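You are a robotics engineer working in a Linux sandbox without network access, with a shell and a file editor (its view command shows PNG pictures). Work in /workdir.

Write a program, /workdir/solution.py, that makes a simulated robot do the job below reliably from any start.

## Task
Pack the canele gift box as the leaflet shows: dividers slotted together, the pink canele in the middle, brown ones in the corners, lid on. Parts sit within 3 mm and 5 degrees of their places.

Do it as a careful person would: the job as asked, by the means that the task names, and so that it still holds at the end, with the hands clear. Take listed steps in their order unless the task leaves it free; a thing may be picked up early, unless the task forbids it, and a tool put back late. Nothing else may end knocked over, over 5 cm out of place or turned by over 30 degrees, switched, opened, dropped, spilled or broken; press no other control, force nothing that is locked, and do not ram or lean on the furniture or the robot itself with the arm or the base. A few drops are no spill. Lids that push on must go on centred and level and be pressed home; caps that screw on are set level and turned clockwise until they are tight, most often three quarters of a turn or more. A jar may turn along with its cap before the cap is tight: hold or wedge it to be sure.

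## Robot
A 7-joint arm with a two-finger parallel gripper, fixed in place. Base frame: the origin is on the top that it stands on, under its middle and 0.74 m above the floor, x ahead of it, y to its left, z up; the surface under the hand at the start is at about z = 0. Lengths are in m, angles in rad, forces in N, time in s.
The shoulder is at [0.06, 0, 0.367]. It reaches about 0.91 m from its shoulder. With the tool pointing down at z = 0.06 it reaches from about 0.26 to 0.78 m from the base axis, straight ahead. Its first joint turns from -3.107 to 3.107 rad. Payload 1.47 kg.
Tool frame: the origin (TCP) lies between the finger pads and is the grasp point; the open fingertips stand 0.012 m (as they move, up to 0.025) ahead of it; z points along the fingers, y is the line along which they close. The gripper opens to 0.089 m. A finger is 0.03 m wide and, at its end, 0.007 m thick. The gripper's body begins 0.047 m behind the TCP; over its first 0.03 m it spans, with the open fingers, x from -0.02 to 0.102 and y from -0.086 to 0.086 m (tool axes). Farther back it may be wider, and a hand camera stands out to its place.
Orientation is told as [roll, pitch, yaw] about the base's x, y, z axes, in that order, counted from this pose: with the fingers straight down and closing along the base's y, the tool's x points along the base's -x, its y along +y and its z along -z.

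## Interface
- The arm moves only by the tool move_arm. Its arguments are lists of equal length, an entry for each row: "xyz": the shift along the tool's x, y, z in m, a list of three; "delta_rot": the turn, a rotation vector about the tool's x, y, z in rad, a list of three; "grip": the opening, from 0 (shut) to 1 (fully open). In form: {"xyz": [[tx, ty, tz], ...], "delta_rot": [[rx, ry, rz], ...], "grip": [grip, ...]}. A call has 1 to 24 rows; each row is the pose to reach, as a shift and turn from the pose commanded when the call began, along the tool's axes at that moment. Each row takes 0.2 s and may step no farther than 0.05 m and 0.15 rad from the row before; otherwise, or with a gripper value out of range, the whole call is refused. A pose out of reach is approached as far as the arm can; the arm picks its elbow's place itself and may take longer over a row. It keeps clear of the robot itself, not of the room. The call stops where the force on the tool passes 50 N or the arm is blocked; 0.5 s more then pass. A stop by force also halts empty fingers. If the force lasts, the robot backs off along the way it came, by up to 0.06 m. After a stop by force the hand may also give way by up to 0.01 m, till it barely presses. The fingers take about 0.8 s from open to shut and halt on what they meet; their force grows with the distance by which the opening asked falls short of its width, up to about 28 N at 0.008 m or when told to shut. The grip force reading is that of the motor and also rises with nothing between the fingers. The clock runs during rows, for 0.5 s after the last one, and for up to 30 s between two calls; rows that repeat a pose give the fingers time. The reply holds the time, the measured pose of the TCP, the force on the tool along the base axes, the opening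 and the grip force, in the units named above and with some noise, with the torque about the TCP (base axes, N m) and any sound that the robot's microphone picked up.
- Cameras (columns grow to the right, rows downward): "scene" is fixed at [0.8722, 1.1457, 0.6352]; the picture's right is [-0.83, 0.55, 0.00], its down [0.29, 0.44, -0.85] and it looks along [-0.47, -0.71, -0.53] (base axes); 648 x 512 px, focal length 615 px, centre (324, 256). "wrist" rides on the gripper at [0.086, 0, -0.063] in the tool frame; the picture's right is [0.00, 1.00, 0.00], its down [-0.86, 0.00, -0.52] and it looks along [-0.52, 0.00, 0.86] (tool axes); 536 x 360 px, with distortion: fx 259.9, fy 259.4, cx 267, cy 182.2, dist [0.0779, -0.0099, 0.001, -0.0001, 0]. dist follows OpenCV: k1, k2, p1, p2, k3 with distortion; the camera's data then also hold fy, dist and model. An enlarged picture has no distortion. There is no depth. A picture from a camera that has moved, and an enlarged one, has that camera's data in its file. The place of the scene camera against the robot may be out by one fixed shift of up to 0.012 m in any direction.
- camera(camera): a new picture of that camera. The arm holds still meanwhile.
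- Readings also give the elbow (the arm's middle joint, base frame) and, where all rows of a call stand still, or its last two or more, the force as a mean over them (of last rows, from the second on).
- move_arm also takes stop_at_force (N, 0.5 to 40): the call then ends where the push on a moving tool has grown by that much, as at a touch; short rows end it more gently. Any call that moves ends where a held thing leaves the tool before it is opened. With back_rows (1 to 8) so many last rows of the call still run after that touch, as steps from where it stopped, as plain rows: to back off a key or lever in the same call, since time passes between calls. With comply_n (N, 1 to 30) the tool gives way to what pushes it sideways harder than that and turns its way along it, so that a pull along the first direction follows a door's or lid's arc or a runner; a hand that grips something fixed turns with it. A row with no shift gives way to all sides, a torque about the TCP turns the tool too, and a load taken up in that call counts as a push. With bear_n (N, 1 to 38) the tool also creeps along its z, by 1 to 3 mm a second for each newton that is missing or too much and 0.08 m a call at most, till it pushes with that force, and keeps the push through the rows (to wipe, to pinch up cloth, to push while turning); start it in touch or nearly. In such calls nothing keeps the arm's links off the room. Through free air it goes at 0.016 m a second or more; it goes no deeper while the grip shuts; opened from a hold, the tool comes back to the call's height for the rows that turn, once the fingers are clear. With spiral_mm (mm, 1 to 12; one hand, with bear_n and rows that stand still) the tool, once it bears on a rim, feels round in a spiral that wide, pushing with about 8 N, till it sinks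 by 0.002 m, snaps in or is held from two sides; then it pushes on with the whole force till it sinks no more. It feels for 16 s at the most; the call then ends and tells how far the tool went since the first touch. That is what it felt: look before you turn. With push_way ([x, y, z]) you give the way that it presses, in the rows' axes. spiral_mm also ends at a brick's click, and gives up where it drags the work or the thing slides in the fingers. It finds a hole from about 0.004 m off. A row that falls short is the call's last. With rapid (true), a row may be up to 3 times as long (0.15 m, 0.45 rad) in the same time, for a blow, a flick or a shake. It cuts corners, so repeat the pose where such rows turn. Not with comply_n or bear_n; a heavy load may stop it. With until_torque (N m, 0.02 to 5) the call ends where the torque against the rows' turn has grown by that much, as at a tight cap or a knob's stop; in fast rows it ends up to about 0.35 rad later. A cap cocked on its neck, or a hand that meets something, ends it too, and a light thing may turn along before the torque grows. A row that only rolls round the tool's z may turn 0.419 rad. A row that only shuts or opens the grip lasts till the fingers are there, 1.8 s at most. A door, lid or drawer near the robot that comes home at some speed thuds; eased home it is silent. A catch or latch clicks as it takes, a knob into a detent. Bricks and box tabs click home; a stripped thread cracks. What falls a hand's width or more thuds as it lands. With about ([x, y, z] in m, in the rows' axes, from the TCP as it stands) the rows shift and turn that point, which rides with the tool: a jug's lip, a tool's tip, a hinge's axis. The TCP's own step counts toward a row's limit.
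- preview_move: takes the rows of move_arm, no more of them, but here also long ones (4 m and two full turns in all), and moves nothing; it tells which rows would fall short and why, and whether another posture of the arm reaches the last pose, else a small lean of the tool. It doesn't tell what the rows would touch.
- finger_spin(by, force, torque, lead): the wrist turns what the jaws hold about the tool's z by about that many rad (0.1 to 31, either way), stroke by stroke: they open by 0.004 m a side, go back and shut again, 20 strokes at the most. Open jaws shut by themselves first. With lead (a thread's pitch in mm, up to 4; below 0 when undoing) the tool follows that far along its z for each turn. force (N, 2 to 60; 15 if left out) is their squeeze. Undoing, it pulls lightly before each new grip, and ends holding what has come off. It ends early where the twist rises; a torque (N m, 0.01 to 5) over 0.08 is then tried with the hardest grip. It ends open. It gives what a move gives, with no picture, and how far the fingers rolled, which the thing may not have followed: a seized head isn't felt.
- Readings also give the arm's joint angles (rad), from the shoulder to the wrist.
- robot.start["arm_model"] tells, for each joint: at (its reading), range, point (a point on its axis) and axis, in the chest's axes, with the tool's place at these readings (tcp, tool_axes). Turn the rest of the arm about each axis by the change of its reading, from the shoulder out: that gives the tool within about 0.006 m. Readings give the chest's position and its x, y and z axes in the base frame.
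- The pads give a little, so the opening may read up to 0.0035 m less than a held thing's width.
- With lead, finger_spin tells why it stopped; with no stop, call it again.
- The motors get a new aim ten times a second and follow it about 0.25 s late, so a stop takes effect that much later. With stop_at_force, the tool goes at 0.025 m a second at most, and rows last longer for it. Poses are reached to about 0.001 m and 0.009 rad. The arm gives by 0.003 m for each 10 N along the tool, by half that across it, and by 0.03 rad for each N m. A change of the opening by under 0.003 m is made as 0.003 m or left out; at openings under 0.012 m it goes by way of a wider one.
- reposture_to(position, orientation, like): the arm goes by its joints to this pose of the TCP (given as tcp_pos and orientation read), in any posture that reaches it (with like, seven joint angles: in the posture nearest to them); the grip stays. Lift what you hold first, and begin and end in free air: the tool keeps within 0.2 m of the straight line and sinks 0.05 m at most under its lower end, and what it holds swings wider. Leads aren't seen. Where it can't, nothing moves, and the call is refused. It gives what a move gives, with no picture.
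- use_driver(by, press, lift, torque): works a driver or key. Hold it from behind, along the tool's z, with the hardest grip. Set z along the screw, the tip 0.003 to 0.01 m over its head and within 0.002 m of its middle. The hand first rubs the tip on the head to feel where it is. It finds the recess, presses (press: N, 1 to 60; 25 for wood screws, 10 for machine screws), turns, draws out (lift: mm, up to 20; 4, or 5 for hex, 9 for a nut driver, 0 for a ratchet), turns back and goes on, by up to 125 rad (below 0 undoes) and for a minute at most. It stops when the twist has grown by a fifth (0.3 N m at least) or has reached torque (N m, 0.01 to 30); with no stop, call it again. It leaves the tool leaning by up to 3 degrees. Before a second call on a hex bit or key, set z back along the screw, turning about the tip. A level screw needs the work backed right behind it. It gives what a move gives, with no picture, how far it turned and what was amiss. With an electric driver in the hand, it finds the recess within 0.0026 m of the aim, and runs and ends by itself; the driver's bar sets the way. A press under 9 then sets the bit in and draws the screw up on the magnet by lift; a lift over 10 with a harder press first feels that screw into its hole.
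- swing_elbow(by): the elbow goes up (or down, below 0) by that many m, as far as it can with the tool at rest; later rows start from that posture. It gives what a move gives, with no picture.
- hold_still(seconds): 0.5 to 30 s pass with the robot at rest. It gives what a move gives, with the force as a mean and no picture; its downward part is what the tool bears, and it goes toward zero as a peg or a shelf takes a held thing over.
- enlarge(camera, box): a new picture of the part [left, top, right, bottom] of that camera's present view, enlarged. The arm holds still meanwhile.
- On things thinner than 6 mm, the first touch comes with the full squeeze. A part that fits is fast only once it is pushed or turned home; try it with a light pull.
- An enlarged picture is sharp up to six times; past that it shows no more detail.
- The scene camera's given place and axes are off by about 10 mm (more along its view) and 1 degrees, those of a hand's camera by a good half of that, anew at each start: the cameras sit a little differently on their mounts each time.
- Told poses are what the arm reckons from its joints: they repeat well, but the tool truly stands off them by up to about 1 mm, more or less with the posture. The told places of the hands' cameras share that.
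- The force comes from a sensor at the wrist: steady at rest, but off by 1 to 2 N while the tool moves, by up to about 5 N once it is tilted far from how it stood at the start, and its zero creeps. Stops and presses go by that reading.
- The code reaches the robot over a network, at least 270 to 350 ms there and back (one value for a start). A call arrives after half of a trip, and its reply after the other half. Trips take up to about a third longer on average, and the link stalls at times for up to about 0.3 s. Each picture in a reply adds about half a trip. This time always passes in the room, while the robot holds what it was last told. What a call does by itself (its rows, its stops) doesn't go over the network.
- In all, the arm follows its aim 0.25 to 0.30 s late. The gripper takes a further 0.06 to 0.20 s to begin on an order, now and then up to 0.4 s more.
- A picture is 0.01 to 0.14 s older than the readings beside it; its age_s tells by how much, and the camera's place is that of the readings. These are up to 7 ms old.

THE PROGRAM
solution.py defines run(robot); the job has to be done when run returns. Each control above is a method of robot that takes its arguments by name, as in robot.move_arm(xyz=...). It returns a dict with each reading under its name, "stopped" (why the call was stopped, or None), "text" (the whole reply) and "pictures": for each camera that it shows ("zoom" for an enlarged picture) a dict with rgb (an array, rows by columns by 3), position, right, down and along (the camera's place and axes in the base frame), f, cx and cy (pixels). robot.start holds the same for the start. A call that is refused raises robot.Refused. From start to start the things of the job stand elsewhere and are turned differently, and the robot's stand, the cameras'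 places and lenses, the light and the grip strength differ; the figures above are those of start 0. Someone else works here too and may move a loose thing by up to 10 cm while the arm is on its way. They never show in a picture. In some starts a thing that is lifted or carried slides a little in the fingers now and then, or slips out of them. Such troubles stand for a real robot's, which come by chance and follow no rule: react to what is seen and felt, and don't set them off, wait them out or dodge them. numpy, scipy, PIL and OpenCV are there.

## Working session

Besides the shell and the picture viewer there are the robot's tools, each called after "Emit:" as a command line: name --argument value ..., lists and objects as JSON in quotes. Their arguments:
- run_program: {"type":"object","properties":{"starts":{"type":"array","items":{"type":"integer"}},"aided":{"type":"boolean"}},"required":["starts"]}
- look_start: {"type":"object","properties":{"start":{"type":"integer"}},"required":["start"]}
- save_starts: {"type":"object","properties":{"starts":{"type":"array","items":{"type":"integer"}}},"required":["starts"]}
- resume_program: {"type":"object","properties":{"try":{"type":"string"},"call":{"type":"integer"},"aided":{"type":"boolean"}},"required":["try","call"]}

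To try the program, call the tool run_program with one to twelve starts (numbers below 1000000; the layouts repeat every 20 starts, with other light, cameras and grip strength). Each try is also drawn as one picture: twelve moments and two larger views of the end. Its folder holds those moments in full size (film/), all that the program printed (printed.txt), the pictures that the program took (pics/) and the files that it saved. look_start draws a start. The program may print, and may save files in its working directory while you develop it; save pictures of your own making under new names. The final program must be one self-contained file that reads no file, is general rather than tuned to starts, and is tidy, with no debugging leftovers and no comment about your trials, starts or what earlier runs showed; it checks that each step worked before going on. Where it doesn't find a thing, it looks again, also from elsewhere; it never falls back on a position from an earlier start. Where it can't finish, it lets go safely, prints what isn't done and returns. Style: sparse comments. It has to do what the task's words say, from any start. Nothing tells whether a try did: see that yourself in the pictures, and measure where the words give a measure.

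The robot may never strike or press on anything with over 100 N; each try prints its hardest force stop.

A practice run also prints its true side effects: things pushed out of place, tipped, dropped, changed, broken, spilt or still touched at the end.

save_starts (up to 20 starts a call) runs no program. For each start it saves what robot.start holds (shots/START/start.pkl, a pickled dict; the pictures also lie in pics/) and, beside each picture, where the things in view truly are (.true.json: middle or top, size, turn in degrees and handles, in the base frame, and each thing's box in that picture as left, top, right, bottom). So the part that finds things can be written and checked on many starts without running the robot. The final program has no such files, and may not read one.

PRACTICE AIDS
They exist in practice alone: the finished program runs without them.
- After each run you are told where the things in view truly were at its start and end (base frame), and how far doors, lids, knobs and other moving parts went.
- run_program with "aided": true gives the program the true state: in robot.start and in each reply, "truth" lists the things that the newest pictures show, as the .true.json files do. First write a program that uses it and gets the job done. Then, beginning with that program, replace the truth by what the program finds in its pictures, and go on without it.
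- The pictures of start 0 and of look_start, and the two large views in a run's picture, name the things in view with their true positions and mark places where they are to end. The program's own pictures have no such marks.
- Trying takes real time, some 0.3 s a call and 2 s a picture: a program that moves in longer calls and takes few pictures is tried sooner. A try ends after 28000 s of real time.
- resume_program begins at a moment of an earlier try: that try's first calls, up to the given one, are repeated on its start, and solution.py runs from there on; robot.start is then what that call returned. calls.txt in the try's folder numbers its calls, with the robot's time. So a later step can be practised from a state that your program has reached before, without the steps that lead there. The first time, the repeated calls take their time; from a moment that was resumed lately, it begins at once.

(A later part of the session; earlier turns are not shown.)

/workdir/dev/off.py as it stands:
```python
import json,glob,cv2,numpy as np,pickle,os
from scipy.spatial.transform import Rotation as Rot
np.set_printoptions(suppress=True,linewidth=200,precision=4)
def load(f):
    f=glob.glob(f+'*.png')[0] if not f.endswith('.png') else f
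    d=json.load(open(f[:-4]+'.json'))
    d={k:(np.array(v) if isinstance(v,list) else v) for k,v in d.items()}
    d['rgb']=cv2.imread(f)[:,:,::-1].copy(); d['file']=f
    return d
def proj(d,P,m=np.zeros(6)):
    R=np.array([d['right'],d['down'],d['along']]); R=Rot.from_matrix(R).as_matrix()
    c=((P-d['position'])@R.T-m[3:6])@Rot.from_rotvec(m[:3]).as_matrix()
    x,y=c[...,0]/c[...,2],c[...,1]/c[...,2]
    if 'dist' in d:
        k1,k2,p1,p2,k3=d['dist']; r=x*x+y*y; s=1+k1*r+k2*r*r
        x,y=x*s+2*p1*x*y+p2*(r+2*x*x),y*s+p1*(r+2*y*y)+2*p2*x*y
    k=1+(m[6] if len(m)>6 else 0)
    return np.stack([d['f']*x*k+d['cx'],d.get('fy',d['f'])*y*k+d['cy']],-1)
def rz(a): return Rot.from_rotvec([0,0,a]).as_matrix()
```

```bash
cd /workdir && cat src/c_task.py
```

```text
# ---------------------------------------------------------------- the job

# Places in the box, whose x points away from the leaflet
DIVIDER_PLACES = [("white", upright(x * CELL / 2, 0, BOX_FLOOR, QUARTER)) for x in (-1, 1)] \
    + [("red", upright(0, y * CELL / 2, BOX_FLOOR)) for y in (-1, 1)]
CANELE_PLACES = [(colour, upright(x * CELL, y * CELL, BOX_FLOOR)) for colour, cells in (
    ("pink", [(0, 0)]), ("green", [(0, 1), (1, 0), (-1, 0), (0, -1)]),
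    ("brown", [(1, 1), (-1, 1), (1, -1), (-1, -1)])) for x, y in cells]

DIVIDER_GRASP = frame((0.004, 0, 0.037)) @ FINGERS_DOWN
CANELE_GRASP = 0.0505  # the fingertips stay above the dividers when the canele is set down
CANELE_OPENING = 0.043
TRIES = 5


class Packer:
    def __init__(self, robot):
        self.robot = robot
        self.arm = Arm(robot)
        self.lens = Lens()
        self.wrist = robot.start["pictures"]["wrist"]
        self.camera_in_hand = between(self.arm.pose, View(self.wrist, self.lens).told)
        self.box = self.leaflet = None
        self.last_seen = {}
        self.caneles = []

    # ------------------------------------------------------------ looking

    def look(self, points=None):
        """A wrist picture, enlarged to these points."""
        size = np.array(self.wrist["rgb"].shape[1::-1], float)
        corner, extent = np.zeros(2), size
        if points is not None:
            local = apply(np.linalg.inv(self.arm.pose @ self.camera_in_hand @ self.lens.mount), points)
            pixels = self.wrist["f"] * local[:, :2] / local[:, 2:] + (self.wrist["cx"], self.wrist["cy"])
            pixels = np.clip(pixels, 0, size)
            extent = size * np.clip(1.08 * (np.ptp(pixels, axis=0) / size).max(), 0.2, 1)
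            corner = np.clip((pixels.min(0) + pixels.max(0) - extent) / 2, 0, size - extent)
        box = [int(round(v)) for v in np.r_[corner, corner + extent]]
        view = View(self.robot.enlarge(camera="wrist", box=box)["pictures"]["zoom"], self.lens)
        for side in (-1, 1):
            view.hide(finger_points(self.arm.width, side), self.arm.pose)
        return view

    def look_at(self, pose, half, high):
        return self.look(apply(pose, corners((-half, half), (-half, half), (0, high))))

    @property
    def outward(self):
        return yaw_of(self.box)

    def overview(self, spot, distance=0.34):
        spot = np.array([spot[0], spot[1], 0.0])
        excess = np.linalg.norm((spot - SHOULDER)[:2]) - 0.62
        facing = self.outward if excess < 0 else bearing(spot)
        self.arm.rise(0.1)
        self.arm.move(vantage(spot, distance, facing, 0.26 + np.clip(2 * excess, 0, 0.5)), opening=FULL_OPENING)
        return self.look()

    def behind_leaflet(self, pose):
        if self.leaflet is None:
            return False
        x, y = between(self.leaflet, pose)[:2, 3]
        return x < 0.012 and abs(y) < LEAFLET_HALF + 0.02

    def in_box(self, pose):
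        return abs(between(self.box, pose)[:2, 3]).max() < BOX_OUTER

    def search(self, kind, spotted):
        """Looks where things of this kind were last seen, then all along the table."""
        spots = [apply(self.box, (x, y, 0)) for x in (0, 0.12) for y in (0.22, -0.22, 0.42, -0.42, 0)]
        spots = [spot for spot in spots if np.linalg.norm((spot - SHOULDER)[:2]) < 0.9]
        if kind in self.last_seen:
            near = self.last_seen[kind]
            spots = [near] + sorted(spots, key=lambda spot: np.linalg.norm(spot - near))
        for spot in spots:
            found = [pose for pose in spotted(self.overview(spot), spot) if not self.behind_leaflet(pose)]
            if found:
                self.last_seen[kind] = found[0][:3, 3]
                return found
        raise Trouble(f"no {kind} is to be seen")

    def clearance(self, hand, opening, caneles=(), blocks=()):
        """How near the arm comes to the table, the leaflet, caneles and blocks (pose, half width, top)."""
        points, thickness = arm_points(hand, opening)
        return (self.distance(points, caneles, blocks) - thickness).min()

    def distance(self, points, caneles=(), blocks=()):
        z = points[:, 2]
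        gaps = [z]
        if self.leaflet is not None:
            x, y, _ = apply(np.linalg.inv(self.leaflet), points).T
            gaps.append(np.max([x * np.cos(LEAFLET_LEAN) + z * np.sin(LEAFLET_LEAN),
                                abs(y) - LEAFLET_HALF, z - LEAFLET_HIGH], 0))
        for pose in caneles:
            gaps.append(np.maximum(np.linalg.norm(points[:, :2] - pose[:2, 3], axis=1) - 0.019, z - 0.048))
        for pose, half, top in blocks:
            gaps.append(np.maximum(abs(apply(np.linalg.inv(pose), points)[:, :2]).max(1) - half, z - top))
        return np.min(gaps, 0)

    # ------------------------------------------------------------ the box

    def spot_box(self, view, centre, span):
        fits = recognise(view, BOX, centre, span, ROUGH, (-0.02, -0.01, 0, 0.01, 0.02), 1.5 * MM, 2)
        return fits[0].pose if fits and fits[0].match > 0.8 and fits[0].count > 30 else None

    def find_box(self):
        scene = self.robot.start["pictures"]["scene"]
        middle = bearing(np.array(scene["position"]) - np.array(scene["along"]) * scene["position"][2] / scene["along"][2])
        self.arm.rise(0.36)
        for radius in (0.52, 0.62):
            for facing in middle + np.array([0, -0.45, 0.45, -0.9, 0.9]):
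                spot = SHOULDER * (1, 1, 0) + radius * heading(facing)
                self.arm.settle_posture(vantage(spot, 0.45, facing, 0.26))
                box = self.spot_box(self.look(), spot, 0.3)
                if box is not None:
                    self.box = upright(*box[:2, 3], 0, facing + wrap(yaw_of(box) - facing, QUARTER))
                    return
        raise Trouble("the box is not to be seen")

    def take_box_pose(self, pose, outward=None):
        outward = self.outward if outward is None else outward
        self.box = upright(*pose[:2, 3], 0, outward + wrap(yaw_of(pose) - outward, QUARTER))

    def get_bearings(self):
        """Finds the box and the leaflet, and calibrates the camera on the box from several sides."""
        self.lens.mount = np.eye(4)
        self.find_box()
        for facing in self.outward + np.array([0, -1, 1]) * QUARTER:
            self.arm.move(vantage(self.box[:3, 3], 0.42, facing, 0.1))
            wide = self.look()
            self.leaflet = find_leaflet(wide, self.box)
            if self.leaflet is not None:
                self.take_box_pose(self.box, yaw_of(self.leaflet))
                break
        views, poses = [], []
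        for turn, ahead, aside, height in ((-1, 0.03, -0.03, 0.17), (0, 0.04, 0.06, 0.2), (1, 0.03, 0.03, 0.17),
                                           (0, 0.025, 0.035, 0.11), (0, 0.025, -0.035, 0.11)):
            side = self.box @ upright(0, 0, 0, turn * QUARTER)
            self.arm.move(hand_at(apply(side, (ahead, aside, height)), yaw_of(side)))
            views.append(self.look_at(self.box, 0.115, BOX_RIM))
            poses.append(self.spot_box(views[-1], self.box[:2, 3], 0.04))
            if poses[-1] is None:
                raise Trouble("the box is no longer where it was")
        box, match = calibrate(views, poses)
        if match < 0.7:
            raise Trouble("the pictures of the box do not agree")
        self.take_box_pose(box)
        steps = np.linspace(-0.05, 0.05, 11)
        pixels = views[1].project(corners(steps, steps, [BOX_FLOOR]), self.box)[0]
        self.lens.tint = np.array([np.nanmedian(views[1].sample(views[1].chroma[..., k], pixels)) for k in (0, 1)])
        wide.classify()
        self.leaflet = find_leaflet(wide, self.box) if self.leaflet is not None else None
        for kind, model in (("divider", DIVIDERS["red"]), ("canele", CANELES["green"])):
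            for pose in scan(wide, model, self.box[:2, 3], 0.35, STAND_TOP, 1):
                self.last_seen[kind] = pose[:3, 3]
        if "divider" in self.last_seen:
            self.last_seen["lid"] = self.box[:3, 3] + 1.8 * (self.last_seen["divider"] - self.box[:3, 3])

    def track_box(self, view):
        """Updates the box's pose from this picture; tells whether it showed the box."""
        found = fit([view], BOX, self.box, STANDING, (0.004, 0.002, 0.0015), 0.7 * MM)
        if found.match < 0.55 or found.doubt[:2].max() > 0.5 * MM:
            fits = recognise(view, BOX, self.box[:2, 3], 0.14, STANDING, tolerance=0.7 * MM, most=5)
            if not fits or fits[0].match < 0.65 or fits[0].count < 20 or fits[0].doubt[:2].max() > 0.5 * MM:
                return False
            found = fits[0]
        self.take_box_pose(found.pose)
        return True

    def inspect(self):
        """A picture of the box from straight above."""
        self.arm.rise(0.1)
        for distance, half in ((0.28, 0.11), (0.4, 0.25), (0.28, 0.11), (0.34, 0.25)):
            self.arm.move(vantage(self.box[:3, 3], distance, self.outward, 0.35), opening=FULL_OPENING)
            before = self.box
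            view = self.look_at(self.box, half, CANELE_HIGH)
            if self.track_box(view) and apart(before, self.box) < 0.015 and half < 0.2:
                return view
        raise Trouble("the box is not to be seen")

    def line_up(self, hover):
        """Goes to hover(), a pose over the box, until a picture from there confirms the box's place."""
        for _ in range(4):
            self.arm.move(hover(), 0.03, eased=True)
            before = self.box
            if not self.track_box(self.look()):
                self.arm.move(hand_at(apply(self.box, (0.06, 0, 0.22)), self.outward), 0.03, eased=True)
                if not self.track_box(self.look()):
                    break
            elif apart(before, self.box) < 0.01:
                return
        raise Trouble("the box is not to be seen")

    # ------------------------------------------------------------ dividers

    def handy(self, pose):
        """The divider's pose, with the end that suits the wrist as its x."""
        return min((pose, pose @ upright(0, 0, 0, np.pi)),
                   key=lambda p: abs(wrap(yaw_of(p) - (self.outward + wrap(bearing(p[:3, 3]) - self.outward) / 2))))

    def fetch_divider(self, colour):
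        """Takes a divider of this colour and returns its pose in the hand."""
        model = DIVIDERS[colour]

        def spotted(view, spot):
            poses = [pose for pose in scan(view, model, spot, 0.2, STAND_TOP) if not self.in_box(pose)]
            fits = [fit([view], model, pose, STANDING, (0.004, 0.002), MM) for pose in poses]
            return [pose for pose, found in zip(poses, fits) if found.match > 0.35]

        pose = self.handy(self.search("divider", spotted)[0])
        for _ in range(3):
            self.arm.move(pose @ frame((0.012, 0, 0.045)) @ DIVIDER_GRASP, opening=0.018)
            view = self.look(apply(pose, corners((-0.09, 0.095), (-0.02, 0.02), (0, DIVIDER_HIGH))))
            poses = scan(view, model, pose[:2, 3], 0.012, STAND_TOP, 1)
            if not poses:
                raise Trouble(f"the {colour} divider is no longer there")
            found = fit([view], model, self.handy(poses[0]), STANDING, (0.005, 0.003, 0.0015))
            aside, pose = abs(between(pose, found.pose)[1, 3]), found.pose
            if aside < 0.003 and found.match > 0.6 and found.doubt[0] < MM:
                break
        else:
            raise Trouble(f"the {colour} divider is not clearly seen")
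        self.arm.move(pose @ frame((0, 0, 0.02)) @ DIVIDER_GRASP)
        if self.arm.move(pose @ DIVIDER_GRASP, 0.004, touch=5):
            raise Trouble("the fingers met something beside the divider")
        self.arm.grip(0)
        if not 0.0015 < self.arm.width < 0.006:
            raise Trouble("the fingers missed the divider")
        held = between(self.arm.pose, pose)
        self.arm.rise(0.09, 0.012)
        return held

    def divider_in_hand(self, colour, held):
        pose = self.arm.pose @ held
        view = self.look(apply(pose, corners((0.02, 0.09), (-0.01, 0.01), (0, DIVIDER_HIGH))))
        found = fit([view], DIVIDERS[colour], pose, (0.005, 0.002, 0, 0, 0, 0.02), (0.005, 0.003, 0.0015))
        if found.match < 0.5:
            raise Trouble("the divider is not in the fingers as it was")
        return between(self.arm.pose, found.pose)

    def insert_divider(self, colour, place, held):
        def home():
            return self.handy(self.box @ place) @ np.linalg.inv(held)

        for _ in range(3):
            self.line_up(lambda: raised(home() @ frame((0.02, 0, 0)), 0.06))
            held = self.divider_in_hand(colour, held)
            goal = home()
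            self.arm.move(raised(goal, 0.033), 0.02)
            for x, y in ((0, 0), (1, 0), (-1, 0), (0, 1), (0, -1), (2, 0), (-2, 0)):
                aim = goal @ frame((x * 1.2 * MM, y * 1.2 * MM, 0))
                self.arm.move(raised(aim, self.arm.aim[2, 3] - goal[2, 3] + 0.002))
                self.arm.move(raised(aim, -0.003), 0.002, touch=5)
                if self.arm.height < goal[2, 3] + 0.002:
                    self.arm.grip(0.013)
                    return
            self.arm.rise(0.1, 0.01)
        raise Trouble("the divider does not go in")

    def divider_sits(self, view, colour, place):
        found = fit([view], DIVIDERS[colour], self.box @ place, (0.001, 0.003, 0, 0, 0, 0.02), (0.003, 0.0015), MM)
        return found.match > 0.5 and apart(found.pose, self.box @ place) < 0.002

    def pack_divider(self, colour, place):
        self.insert_divider(colour, place, self.fetch_divider(colour))
        if not self.divider_sits(self.inspect(), colour, place):
            raise Trouble("the divider is not in its slots")

    # ------------------------------------------------------------ caneles

    def spot_caneles(self, view, spot, colour):
        seen = [(kind, pose) for kind, model in CANELES.items() for pose in scan(view, model, spot, 0.25, STAND_TOP)]
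        self.caneles = [pose for _, pose in seen]
        loose = [pose for kind, pose in seen if kind == colour and not self.in_box(pose)]
        return sorted(loose, key=lambda pose: apart(pose, self.box))

    def grasp_facing(self, pose):
        """The side for the camera that leaves the fingers most room."""
        others = [other for other in self.caneles if apart(other, pose) > 0.025]

        def merit(turn):
            hand = hand_at(pose[:3, 3] + (0, 0, CANELE_GRASP), self.outward + turn)
            return min(self.clearance(hand, CANELE_OPENING, others), 0.008) - 0.001 * abs(turn)

        return self.outward + max(np.radians(np.arange(-90, 91, 15)), key=merit)

    def pinch(self, width):
        """Closes on a canele with a few newtons."""
        for _ in range(6):
            self.arm.grip(width)
            if 2.6 <= self.arm.squeeze <= 5.2:
                return
            width -= np.clip((3.8 - self.arm.squeeze) / 2.2, -2, 1.5) * MM
            self.arm.grip(width + 0.005)
        raise Trouble("the fingers missed the canele")

    def take_canele(self, pose, facing):
        hand = hand_at(pose[:3, 3] + (0, 0, CANELE_GRASP), facing)
        self.arm.move(raised(hand, 0.016), 0.02, opening=CANELE_OPENING)
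        if self.arm.move(hand, 0.002, touch=3):
            raise Trouble("the fingers met something beside the canele")
        self.pinch(0.032)
        held = between(self.arm.pose, pose)
        held[1, 3] = 0
        return held

    def fetch_canele(self, colour):
        """Takes a canele of this colour and returns its pose in the hand."""
        model = CANELES[colour]
        pose = self.search("canele", lambda view, spot: self.spot_caneles(view, spot, colour))[0]
        facing = self.grasp_facing(pose)
        self.arm.move(hand_at(pose[:3, 3] + (0, 0, 0.085), facing), opening=CANELE_OPENING)
        view = self.look_at(pose, 0.035, CANELE_HIGH)
        poses = scan(view, model, pose[:2, 3], 0.02, STAND_TOP, 1)
        if not poses:
            raise Trouble(f"the {colour} canele is no longer there")
        rough = fit([view], model, poses[0], (0.01, 0.01, 0.008, 0, 0, 0), tolerance=0.9 * MM)
        level = STAND_TOP if rough.pose[2, 3] > STAND_TOP / 2 - MM else 0.0
        found = fit([view], model, upright(*rough.pose[:2, 3], level), (0.005, 0.005, 0, 0, 0, 0), tolerance=0.9 * MM)
        if found.match < 0.6:
            raise Trouble(f"the {colour} canele does not stand upright")
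        held = self.take_canele(found.pose, facing)
        self.arm.rise(CANELE_GRASP + 0.06, 0.01)
        return held

    def canele_in_hand(self, colour, held):
        pose = self.arm.pose @ held
        view = self.look_at(pose, 0.025, CANELE_HIGH)
        fit([view], CANELES[colour], pose, (0.003, 0.002, 0.003, 0.05, 0.05, 0), (0.004, 0.002, 0.0015), 0.9 * MM)
        if self.arm.squeeze < 1:
            raise Trouble("the canele is not in the fingers")
        return held

    def set_canele(self, colour, place, held):
        def home():
            hand = hand_at((0, 0, 0), self.outward)
            return frame((self.box @ place)[:3, 3] - apply(hand, held[:3, 3])) @ hand

        self.line_up(lambda: raised(home(), 0.055))
        held = self.canele_in_hand(colour, held)
        self.arm.move(raised(home(), 0.032), 0.01)
        if self.arm.move(raised(home(), 0.004), 0.003, touch=3):
            raise Trouble("the canele met something above its cell")
        self.arm.move(raised(home(), 0.3 * MM), MM)
        self.arm.grip(CANELE_OPENING - 0.002)
        self.arm.rise(0.075, 0.005)

    def canele_in_cell(self, view, colour, place):
        """Where the canele stands in this cell, or None."""
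        found = fit([view], CANELES[colour], self.box @ place, (0.005, 0.005, 0, 0, 0, 0), tolerance=1.2 * MM)
        return found.pose if found.match > 0.5 else None

    def pack_canele(self, colour, place):
        self.set_canele(colour, place, self.fetch_canele(colour))
        self.canele_in_cell(self.inspect(), colour, place)

    # ------------------------------------------------------------ the lid

    @staticmethod
    def knob_grasp(lid, facing, tilt):
        """The hand with the lower corner of its pads just over the lid, beside the knob's axis."""
        corner = lid[:3, 3] + (0, 0, LID_TOP + 0.003) - heading(facing) * (0.015 - 0.014 * tilt)
        return hand_at(corner, facing, tilt) @ frame((0.015, 0, -fingertip(0.024)))

    def lid_home(self, held):
        """The hand's pose with the lid on the box, from the side that leaves the arm most room."""
        hands = [self.box @ upright(0, 0, BOX_FLOOR, k * QUARTER) @ np.linalg.inv(held) for k in range(4)]
        return max(hands, key=lambda hand: min(self.clearance(hand, 0.04), 0.04) - 0.02 * abs(wrist_turn(hand)))

    def fetch_lid(self):
        def spotted(view, spot):
            return [found.pose for found in recognise(view, LID, spot, 0.25, STANDING, most=2) if found.match > 0.6]

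        lid = self.search("lid", spotted)[0]
        radial = bearing(lid[:3, 3])

        def merit(choice):
            hand = self.knob_grasp(lid, *choice)
            room = min(self.clearance(pose, 0.04) for pose in (hand, self.lid_home(between(hand, lid))))
            return min(room, 0.04) - 0.02 * abs(choice[0] - radial) - 0.03 * choice[1]

        choices = [(radial + turn, tilt) for turn in (-0.4, -0.2, 0, 0.2, 0.4) for tilt in (0.65, 0.8, 0.9)]
        for facing, tilt in sorted(choices, key=merit, reverse=True):
            if self.arm.reaches(frame(0.012 * heading(radial)) @ self.knob_grasp(lid, facing, tilt)):
                break
        else:
            raise Trouble("the lid is out of reach")
        self.arm.move(self.knob_grasp(lid, facing, tilt) @ frame((0.02, 0, -0.05)), opening=0.06)
        found = fit([self.look()], LID, lid, STANDING, tolerance=0.8 * MM)
        if found.match < 0.55:
            raise Trouble("the lid is no longer there")
        hand = self.knob_grasp(found.pose, facing, tilt)
        self.arm.move(raised(hand, 0.03), opening=0.045)
        if self.arm.move(hand, 0.004, touch=5):
            raise Trouble("the fingers met something beside the knob")
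        self.arm.grip(0)
        if not 0.017 < self.arm.width < 0.03:
            raise Trouble("the fingers missed the knob")
        held = between(self.arm.pose, found.pose)
        self.arm.move(raised(self.arm.aim, 0.07), 0.015)
        return held

    def lid_in_hand(self, held):
        view = self.look()
        found = fit([view], LID, self.arm.pose @ held, (0.005, 0.005, 0.005, 0.05, 0.05, 0.05), tolerance=0.8 * MM)
        if found.match < 0.45:
            raise Trouble("the lid is not in the fingers as it was")
        return between(self.arm.pose, found.pose), view

    def pack_lid(self):
        held = self.fetch_lid()
        x, y = between(self.box, self.arm.pose @ held)[:2, 3]
        if x < 0:
            self.arm.move(frame(self.box[:3, :3] @ (-x, np.sign(y) * 0.7 * x, 0)) @ self.arm.aim, 0.025, eased=True)
        aside = self.box[:3, :3] @ (0.0, np.sign(y) * 0.2, 0.12)
        self.arm.move(frame(aside) @ self.lid_home(held), 0.025, eased=True)
        held, view = self.lid_in_hand(held)
        self.arm.move(raised(self.lid_home(held), 0.05), 0.025, eased=True)
        held, view = self.lid_in_hand(held)
        goal = self.lid_home(held)
        self.arm.move(raised(goal, 0.042), 0.01)
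        self.arm.move(raised(goal, -0.004), 0.002, touch=8)
        seated = self.arm.height < goal[2, 3] + 0.002
        self.arm.grip(0.045)
        self.arm.move(raised(self.arm.aim, 0.04), 0.015)
        self.arm.move(vantage(self.box[:3, 3], 0.33, self.outward, 0.35), opening=FULL_OPENING)
        fit([self.look_at(self.box, 0.11, 0.07)], LID, raised(self.box, BOX_FLOOR), (0.005, 0.005, 0.005, 0.05, 0.05, 0.05))
        if not seated:
            raise Trouble("the lid is not home")

    # ------------------------------------------------------------ all of it

    def let_go(self):
        self.arm.grip(min(self.arm.width + 0.012, FULL_OPENING))
        self.arm.rise(0.12)

    def persist(self, step, *args):
        for remaining in range(TRIES, 0, -1):
            try:
                return step(*args)
            except Trouble:
                self.let_go()
                if remaining == 1:
                    raise


def run(robot):
    packer = Packer(robot)
    steps = [("finding the box", packer.get_bearings, ())]
    steps += [(f"a {place[0]} divider", packer.pack_divider, place) for place in DIVIDER_PLACES]
    steps += [(f"a {place[0]} canele", packer.pack_canele, place) for place in CANELE_PLACES]
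    steps += [("the lid", packer.pack_lid, ())]
    for number, (_, step, args) in enumerate(steps):
        try:
            packer.persist(step, *args)
        except Trouble as trouble:
            print(f"Stopped, as {trouble}. Not done: {', '.join(name for name, _, _ in steps[number:])}.")
            return
    print("The gift box is packed.")
```

```bash
cd /workdir && ls runs runs/* | head -120 && cat dev/xlib.py && cat dev/t.py dev/data.py && cat mont.py && nproc && free -g
```

```text
runs:
004_start1
006_start1
007_start1
008_start1
009_start1
010_start37
011_start11
011_start119
011_start18
011_start26
011_start4
011_start42
011_start55
011_start68
011_start72
011_start90
012_start1

runs/004_start1:
calls.txt
film.png
printed.txt
solution.py

runs/006_start1:
calls.txt
film.png
log.pkl
printed.txt
solution.py

runs/007_start1:
calls.txt
film.png
log.pkl
printed.txt
solution.py

runs/008_start1:
calls.txt
film.png
log.pkl
printed.txt
solution.py

runs/009_start1:
calls.txt
film.png
log.pkl
printed.txt
solution.py

runs/010_start37:
calls.txt
film.png
log.pkl
mount.pkl
printed.txt
solution.py

runs/011_start11:
calls.txt
film.png
log.pkl
mount.pkl
out.txt
printed.txt
solution.py

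runs/011_start119:
calls.txt
film.png
log.pkl
mount.pkl
out.txt
printed.txt
solution.py

runs/011_start18:
calls.txt
film.png
log.pkl
mount.pkl
out.txt
printed.txt
solution.py

runs/011_start26:
calls.txt
film.png
log.pkl
mount.pkl
out.txt
printed.txt
solution.py

runs/011_start4:
calls.txt
film.png
log.pkl
mount.pkl
out.txt
printed.txt
solution.py

runs/011_start42:
calls.txt
film.png
log.pkl
mount.pkl
out.txt
printed.txt
solution.py

runs/011_start55:
calls.txt
film.png
log.pkl
mount.pkl
import numpy as np, json, pickle
from scipy.spatial.transform import Rotation as Rot
np.set_printoptions(suppress=True,linewidth=200,precision=4)
R0=np.diag([-1.,1.,-1.])
def rz(a): return Rot.from_rotvec([0,0,a]).as_matrix()
def down(yaw,tilt=0.): return rz(yaw)@R0@Rot.from_rotvec([0,tilt,0]).as_matrix()
class X:
    def __init__(s,robot):
        s.r=robot; s.log=[]; s.take(robot.start); s.g=min(1.0,robot.start['grip_width']/0.0888); s.cp=s.p.copy(); s.cR=s.R.copy()
    def take(s,r):
        if 'tcp_pos' in r:
            s.last=r; s.p=np.array(r['tcp_pos']); s.R=Rot.from_euler('xyz',r['orientation']).as_matrix()@R0
        s.log.append({k:v for k,v in r.items() if k!='pictures'}|{'pics':{c:{a:b for a,b in p.items() if a!='rgb'} for c,p in r.get('pictures',{}).items()}})
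        return r
    def show(s,tag=''):
        r=s.last
        extra=[l for l in r['text'].split('\n') if l.split(':')[0] not in ('clock','tcp_pos','orientation','force','torque','grip_width','grip_force','joint angles','elbow','chest position','chest axes',"joints allow a turn about the tool's z of")]
        print(tag,r['clock'],r['tcp_pos'],r['orientation'],'F',r['force'],'w',r['grip_width'],r['grip_force'],r['stopped'],extra or '')
    def go(s,p,R=None,g=None,step=0.04,hold=0,**kw):
        R=s.cR if R is None else R
        if g is not None: s.g=g
        p=np.array(p,float)
        d=s.cR.T@(p-s.cp); w=Rot.from_matrix(s.cR.T@R).as_rotvec()
        n=int(max(1,np.ceil(np.linalg.norm(d)/step),np.ceil(np.linalg.norm(w)/0.14)))
        if n>24:
            s.go(s.cp+(p-s.cp)/2,s.cR@Rot.from_rotvec(w/2).as_matrix(),step=step); return s.go(p,R,step=step,hold=hold,**kw)
        t=list(np.arange(1,n+1)/n)+[1]*min(hold,24-n)
        r=s.take(s.r.move_arm(xyz=[(d*k).tolist() for k in t],delta_rot=[(w*k).tolist() for k in t],grip=[s.g]*len(t),**kw))
        k=1.0 if r['stopped'] or np.linalg.norm(s.p-p)>0.003 else 0.25
        s.cp=p+k*(s.p-p); s.cR=R@Rot.from_rotvec(k*Rot.from_matrix(R.T@s.R).as_rotvec()).as_matrix()
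        return r
    def grip(s,g,n=1):
        s.g=g
        return s.take(s.r.move_arm(xyz=[[0,0,0]]*n,delta_rot=[[0,0,0]]*n,grip=[g]*n))
    def pic(s,c='wrist'): return s.take(s.r.camera(camera=c))
    def zoom(s,box,c='wrist'): return s.take(s.r.enlarge(camera=c,box=[int(v) for v in box]))
    def save(s): pickle.dump(s.log,open('log.pkl','wb'))
    def zoomat(s,P,half,c='wrist'):
        if c=='wrist':
            v=s.R.T@(np.array(P)-s.p)-[0.086,0,-0.063]
            a=np.array([v[1],-0.8555*v[0]-0.518*v[2],-0.518*v[0]+0.8555*v[2]]); f,cx,cy,W,H=260,267,182,536,360
        else:
            q=s.r.start['pictures']['scene']; a=np.array([q['right'],q['down'],q['along']])@(np.array(P)-q['position']); f,cx,cy,W,H=q['f'],q['cx'],q['cy'],648,512
        u,v=cx+f*a[0]/a[2],cy+f*a[1]/a[2]; h=f*half/a[2]
        return s.zoom([max(0,u-h*W/H),max(0,v-h),min(W,u+h*W/H),min(H,v+h)],c)
import sys,time; sys.path.insert(0,'/workdir/dev'); sys.path.insert(0,'/workdir/src')
from data import *
sys.path.insert(0,"/workdir")
from core import *
import core
def hand_of(r):
    T=np.eye(4); T[:3,:3]=Rot.from_euler('xyz',r['orientation']).as_matrix()@np.diag([-1.,1,-1]); T[:3,3]=r['tcp_pos']; return T
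def mk(v,lens):
    w=View(v,lens); w.rgb=v['rgb']; w.truth=v.get('truth',[])
    if 'pose' in v:
        w.hand=hand_of(v['pose'])
        for s in (-1,1): w.hide(finger_points(v['pose']['grip_width'],s),w.hand)
    return w
def draw(w,model=None,pose=None,reach=0.0015,img=None):
    im=np.ascontiguousarray(w.rgb[:,:,::-1]) if img is None else img
    im=im.copy()
    cs,_=cv2.findContours(w.hidden,cv2.RETR_LIST,cv2.CHAIN_APPROX_SIMPLE); cv2.drawContours(im,cs,-1,(255,255,0),1)
    if model is not None:
        for a,b,_,c in model.edges(between(pose,w.camera)[:3,3]):
            p=w.project(np.array([a,b]),pose)[0]; cv2.line(im,tuple((p[0]*16).astype(int)),tuple((p[1]*16).astype(int)),(255,0,0),1,cv2.LINE_AA,4)
        P,e,n,_=trace(w,model,pose,reach)
        for q in e: cv2.circle(im,tuple((q*16).astype(int)),24,(0,255,0),-1,cv2.LINE_AA,4)
    return im
def grid(ims,cols,out,scale=1):
    ims=list(ims)
    while len(ims)%cols: ims.append(np.zeros_like(ims[0]))
    m=np.vstack([np.hstack(ims[i:i+cols]) for i in range(0,len(ims),cols)])
    cv2.imwrite(out,cv2.resize(m,None,fx=scale,fy=scale,interpolation=cv2.INTER_AREA))
def show(T): return np.r_[T[:3,3]*1000,np.degrees(yaw_of(T)),np.degrees(tilt_of(T))].round(1)
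def tru(w,name): return [t for t in w.truth if t['name']==name]
FLAT=(0.005,0.005,0,0,0,0.05)
import sys; sys.path.insert(0,'/workdir/dev')
from off import *
RUNS=['runs/010_start37']+['runs/011_start%d'%s for s in (4,11,18,26,42,55,68,72,90,119)]
def views(run):
    L=pickle.load(open(run+'/log.pkl','rb'))
    fs=sorted(glob.glob(run+'/pics/*zoom.png')); out=[]; pose=None; known={}
    for l in L:
        if 'tcp_pos' in l: pose=l
        if 'zoom' in l['pics']:
            v=load(fs[len(out)]); v['truth']=l.get('truth',[]); v['pose']=pose; out.append(v)
    return out
import sys,cv2,numpy as np
def mont(files,cols,out,scale=1.0):
    ims=[cv2.imread(f) for f in files]
    h=max(i.shape[0] for i in ims); w=max(i.shape[1] for i in ims)
    ims=[cv2.copyMakeBorder(i,0,h-i.shape[0],0,w-i.shape[1],cv2.BORDER_CONSTANT) for i in ims]
    while len(ims)%cols: ims.append(np.zeros_like(ims[0]))
    m=np.vstack([np.hstack(ims[i:i+cols]) for i in range(0,len(ims),cols)])
    if scale!=1: m=cv2.resize(m,None,fx=scale,fy=scale,interpolation=cv2.INTER_AREA if scale<1 else cv2.INTER_CUBIC)
    cv2.imwrite(out,m)
if __name__=="__main__":
    mont(sys.argv[4:],int(sys.argv[2]),sys.argv[1],float(sys.argv[3]))
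2
               total        used        free      shared  buff/cache   available
Mem:               3           0           3           0           0           3
Swap:              0           0           0
```

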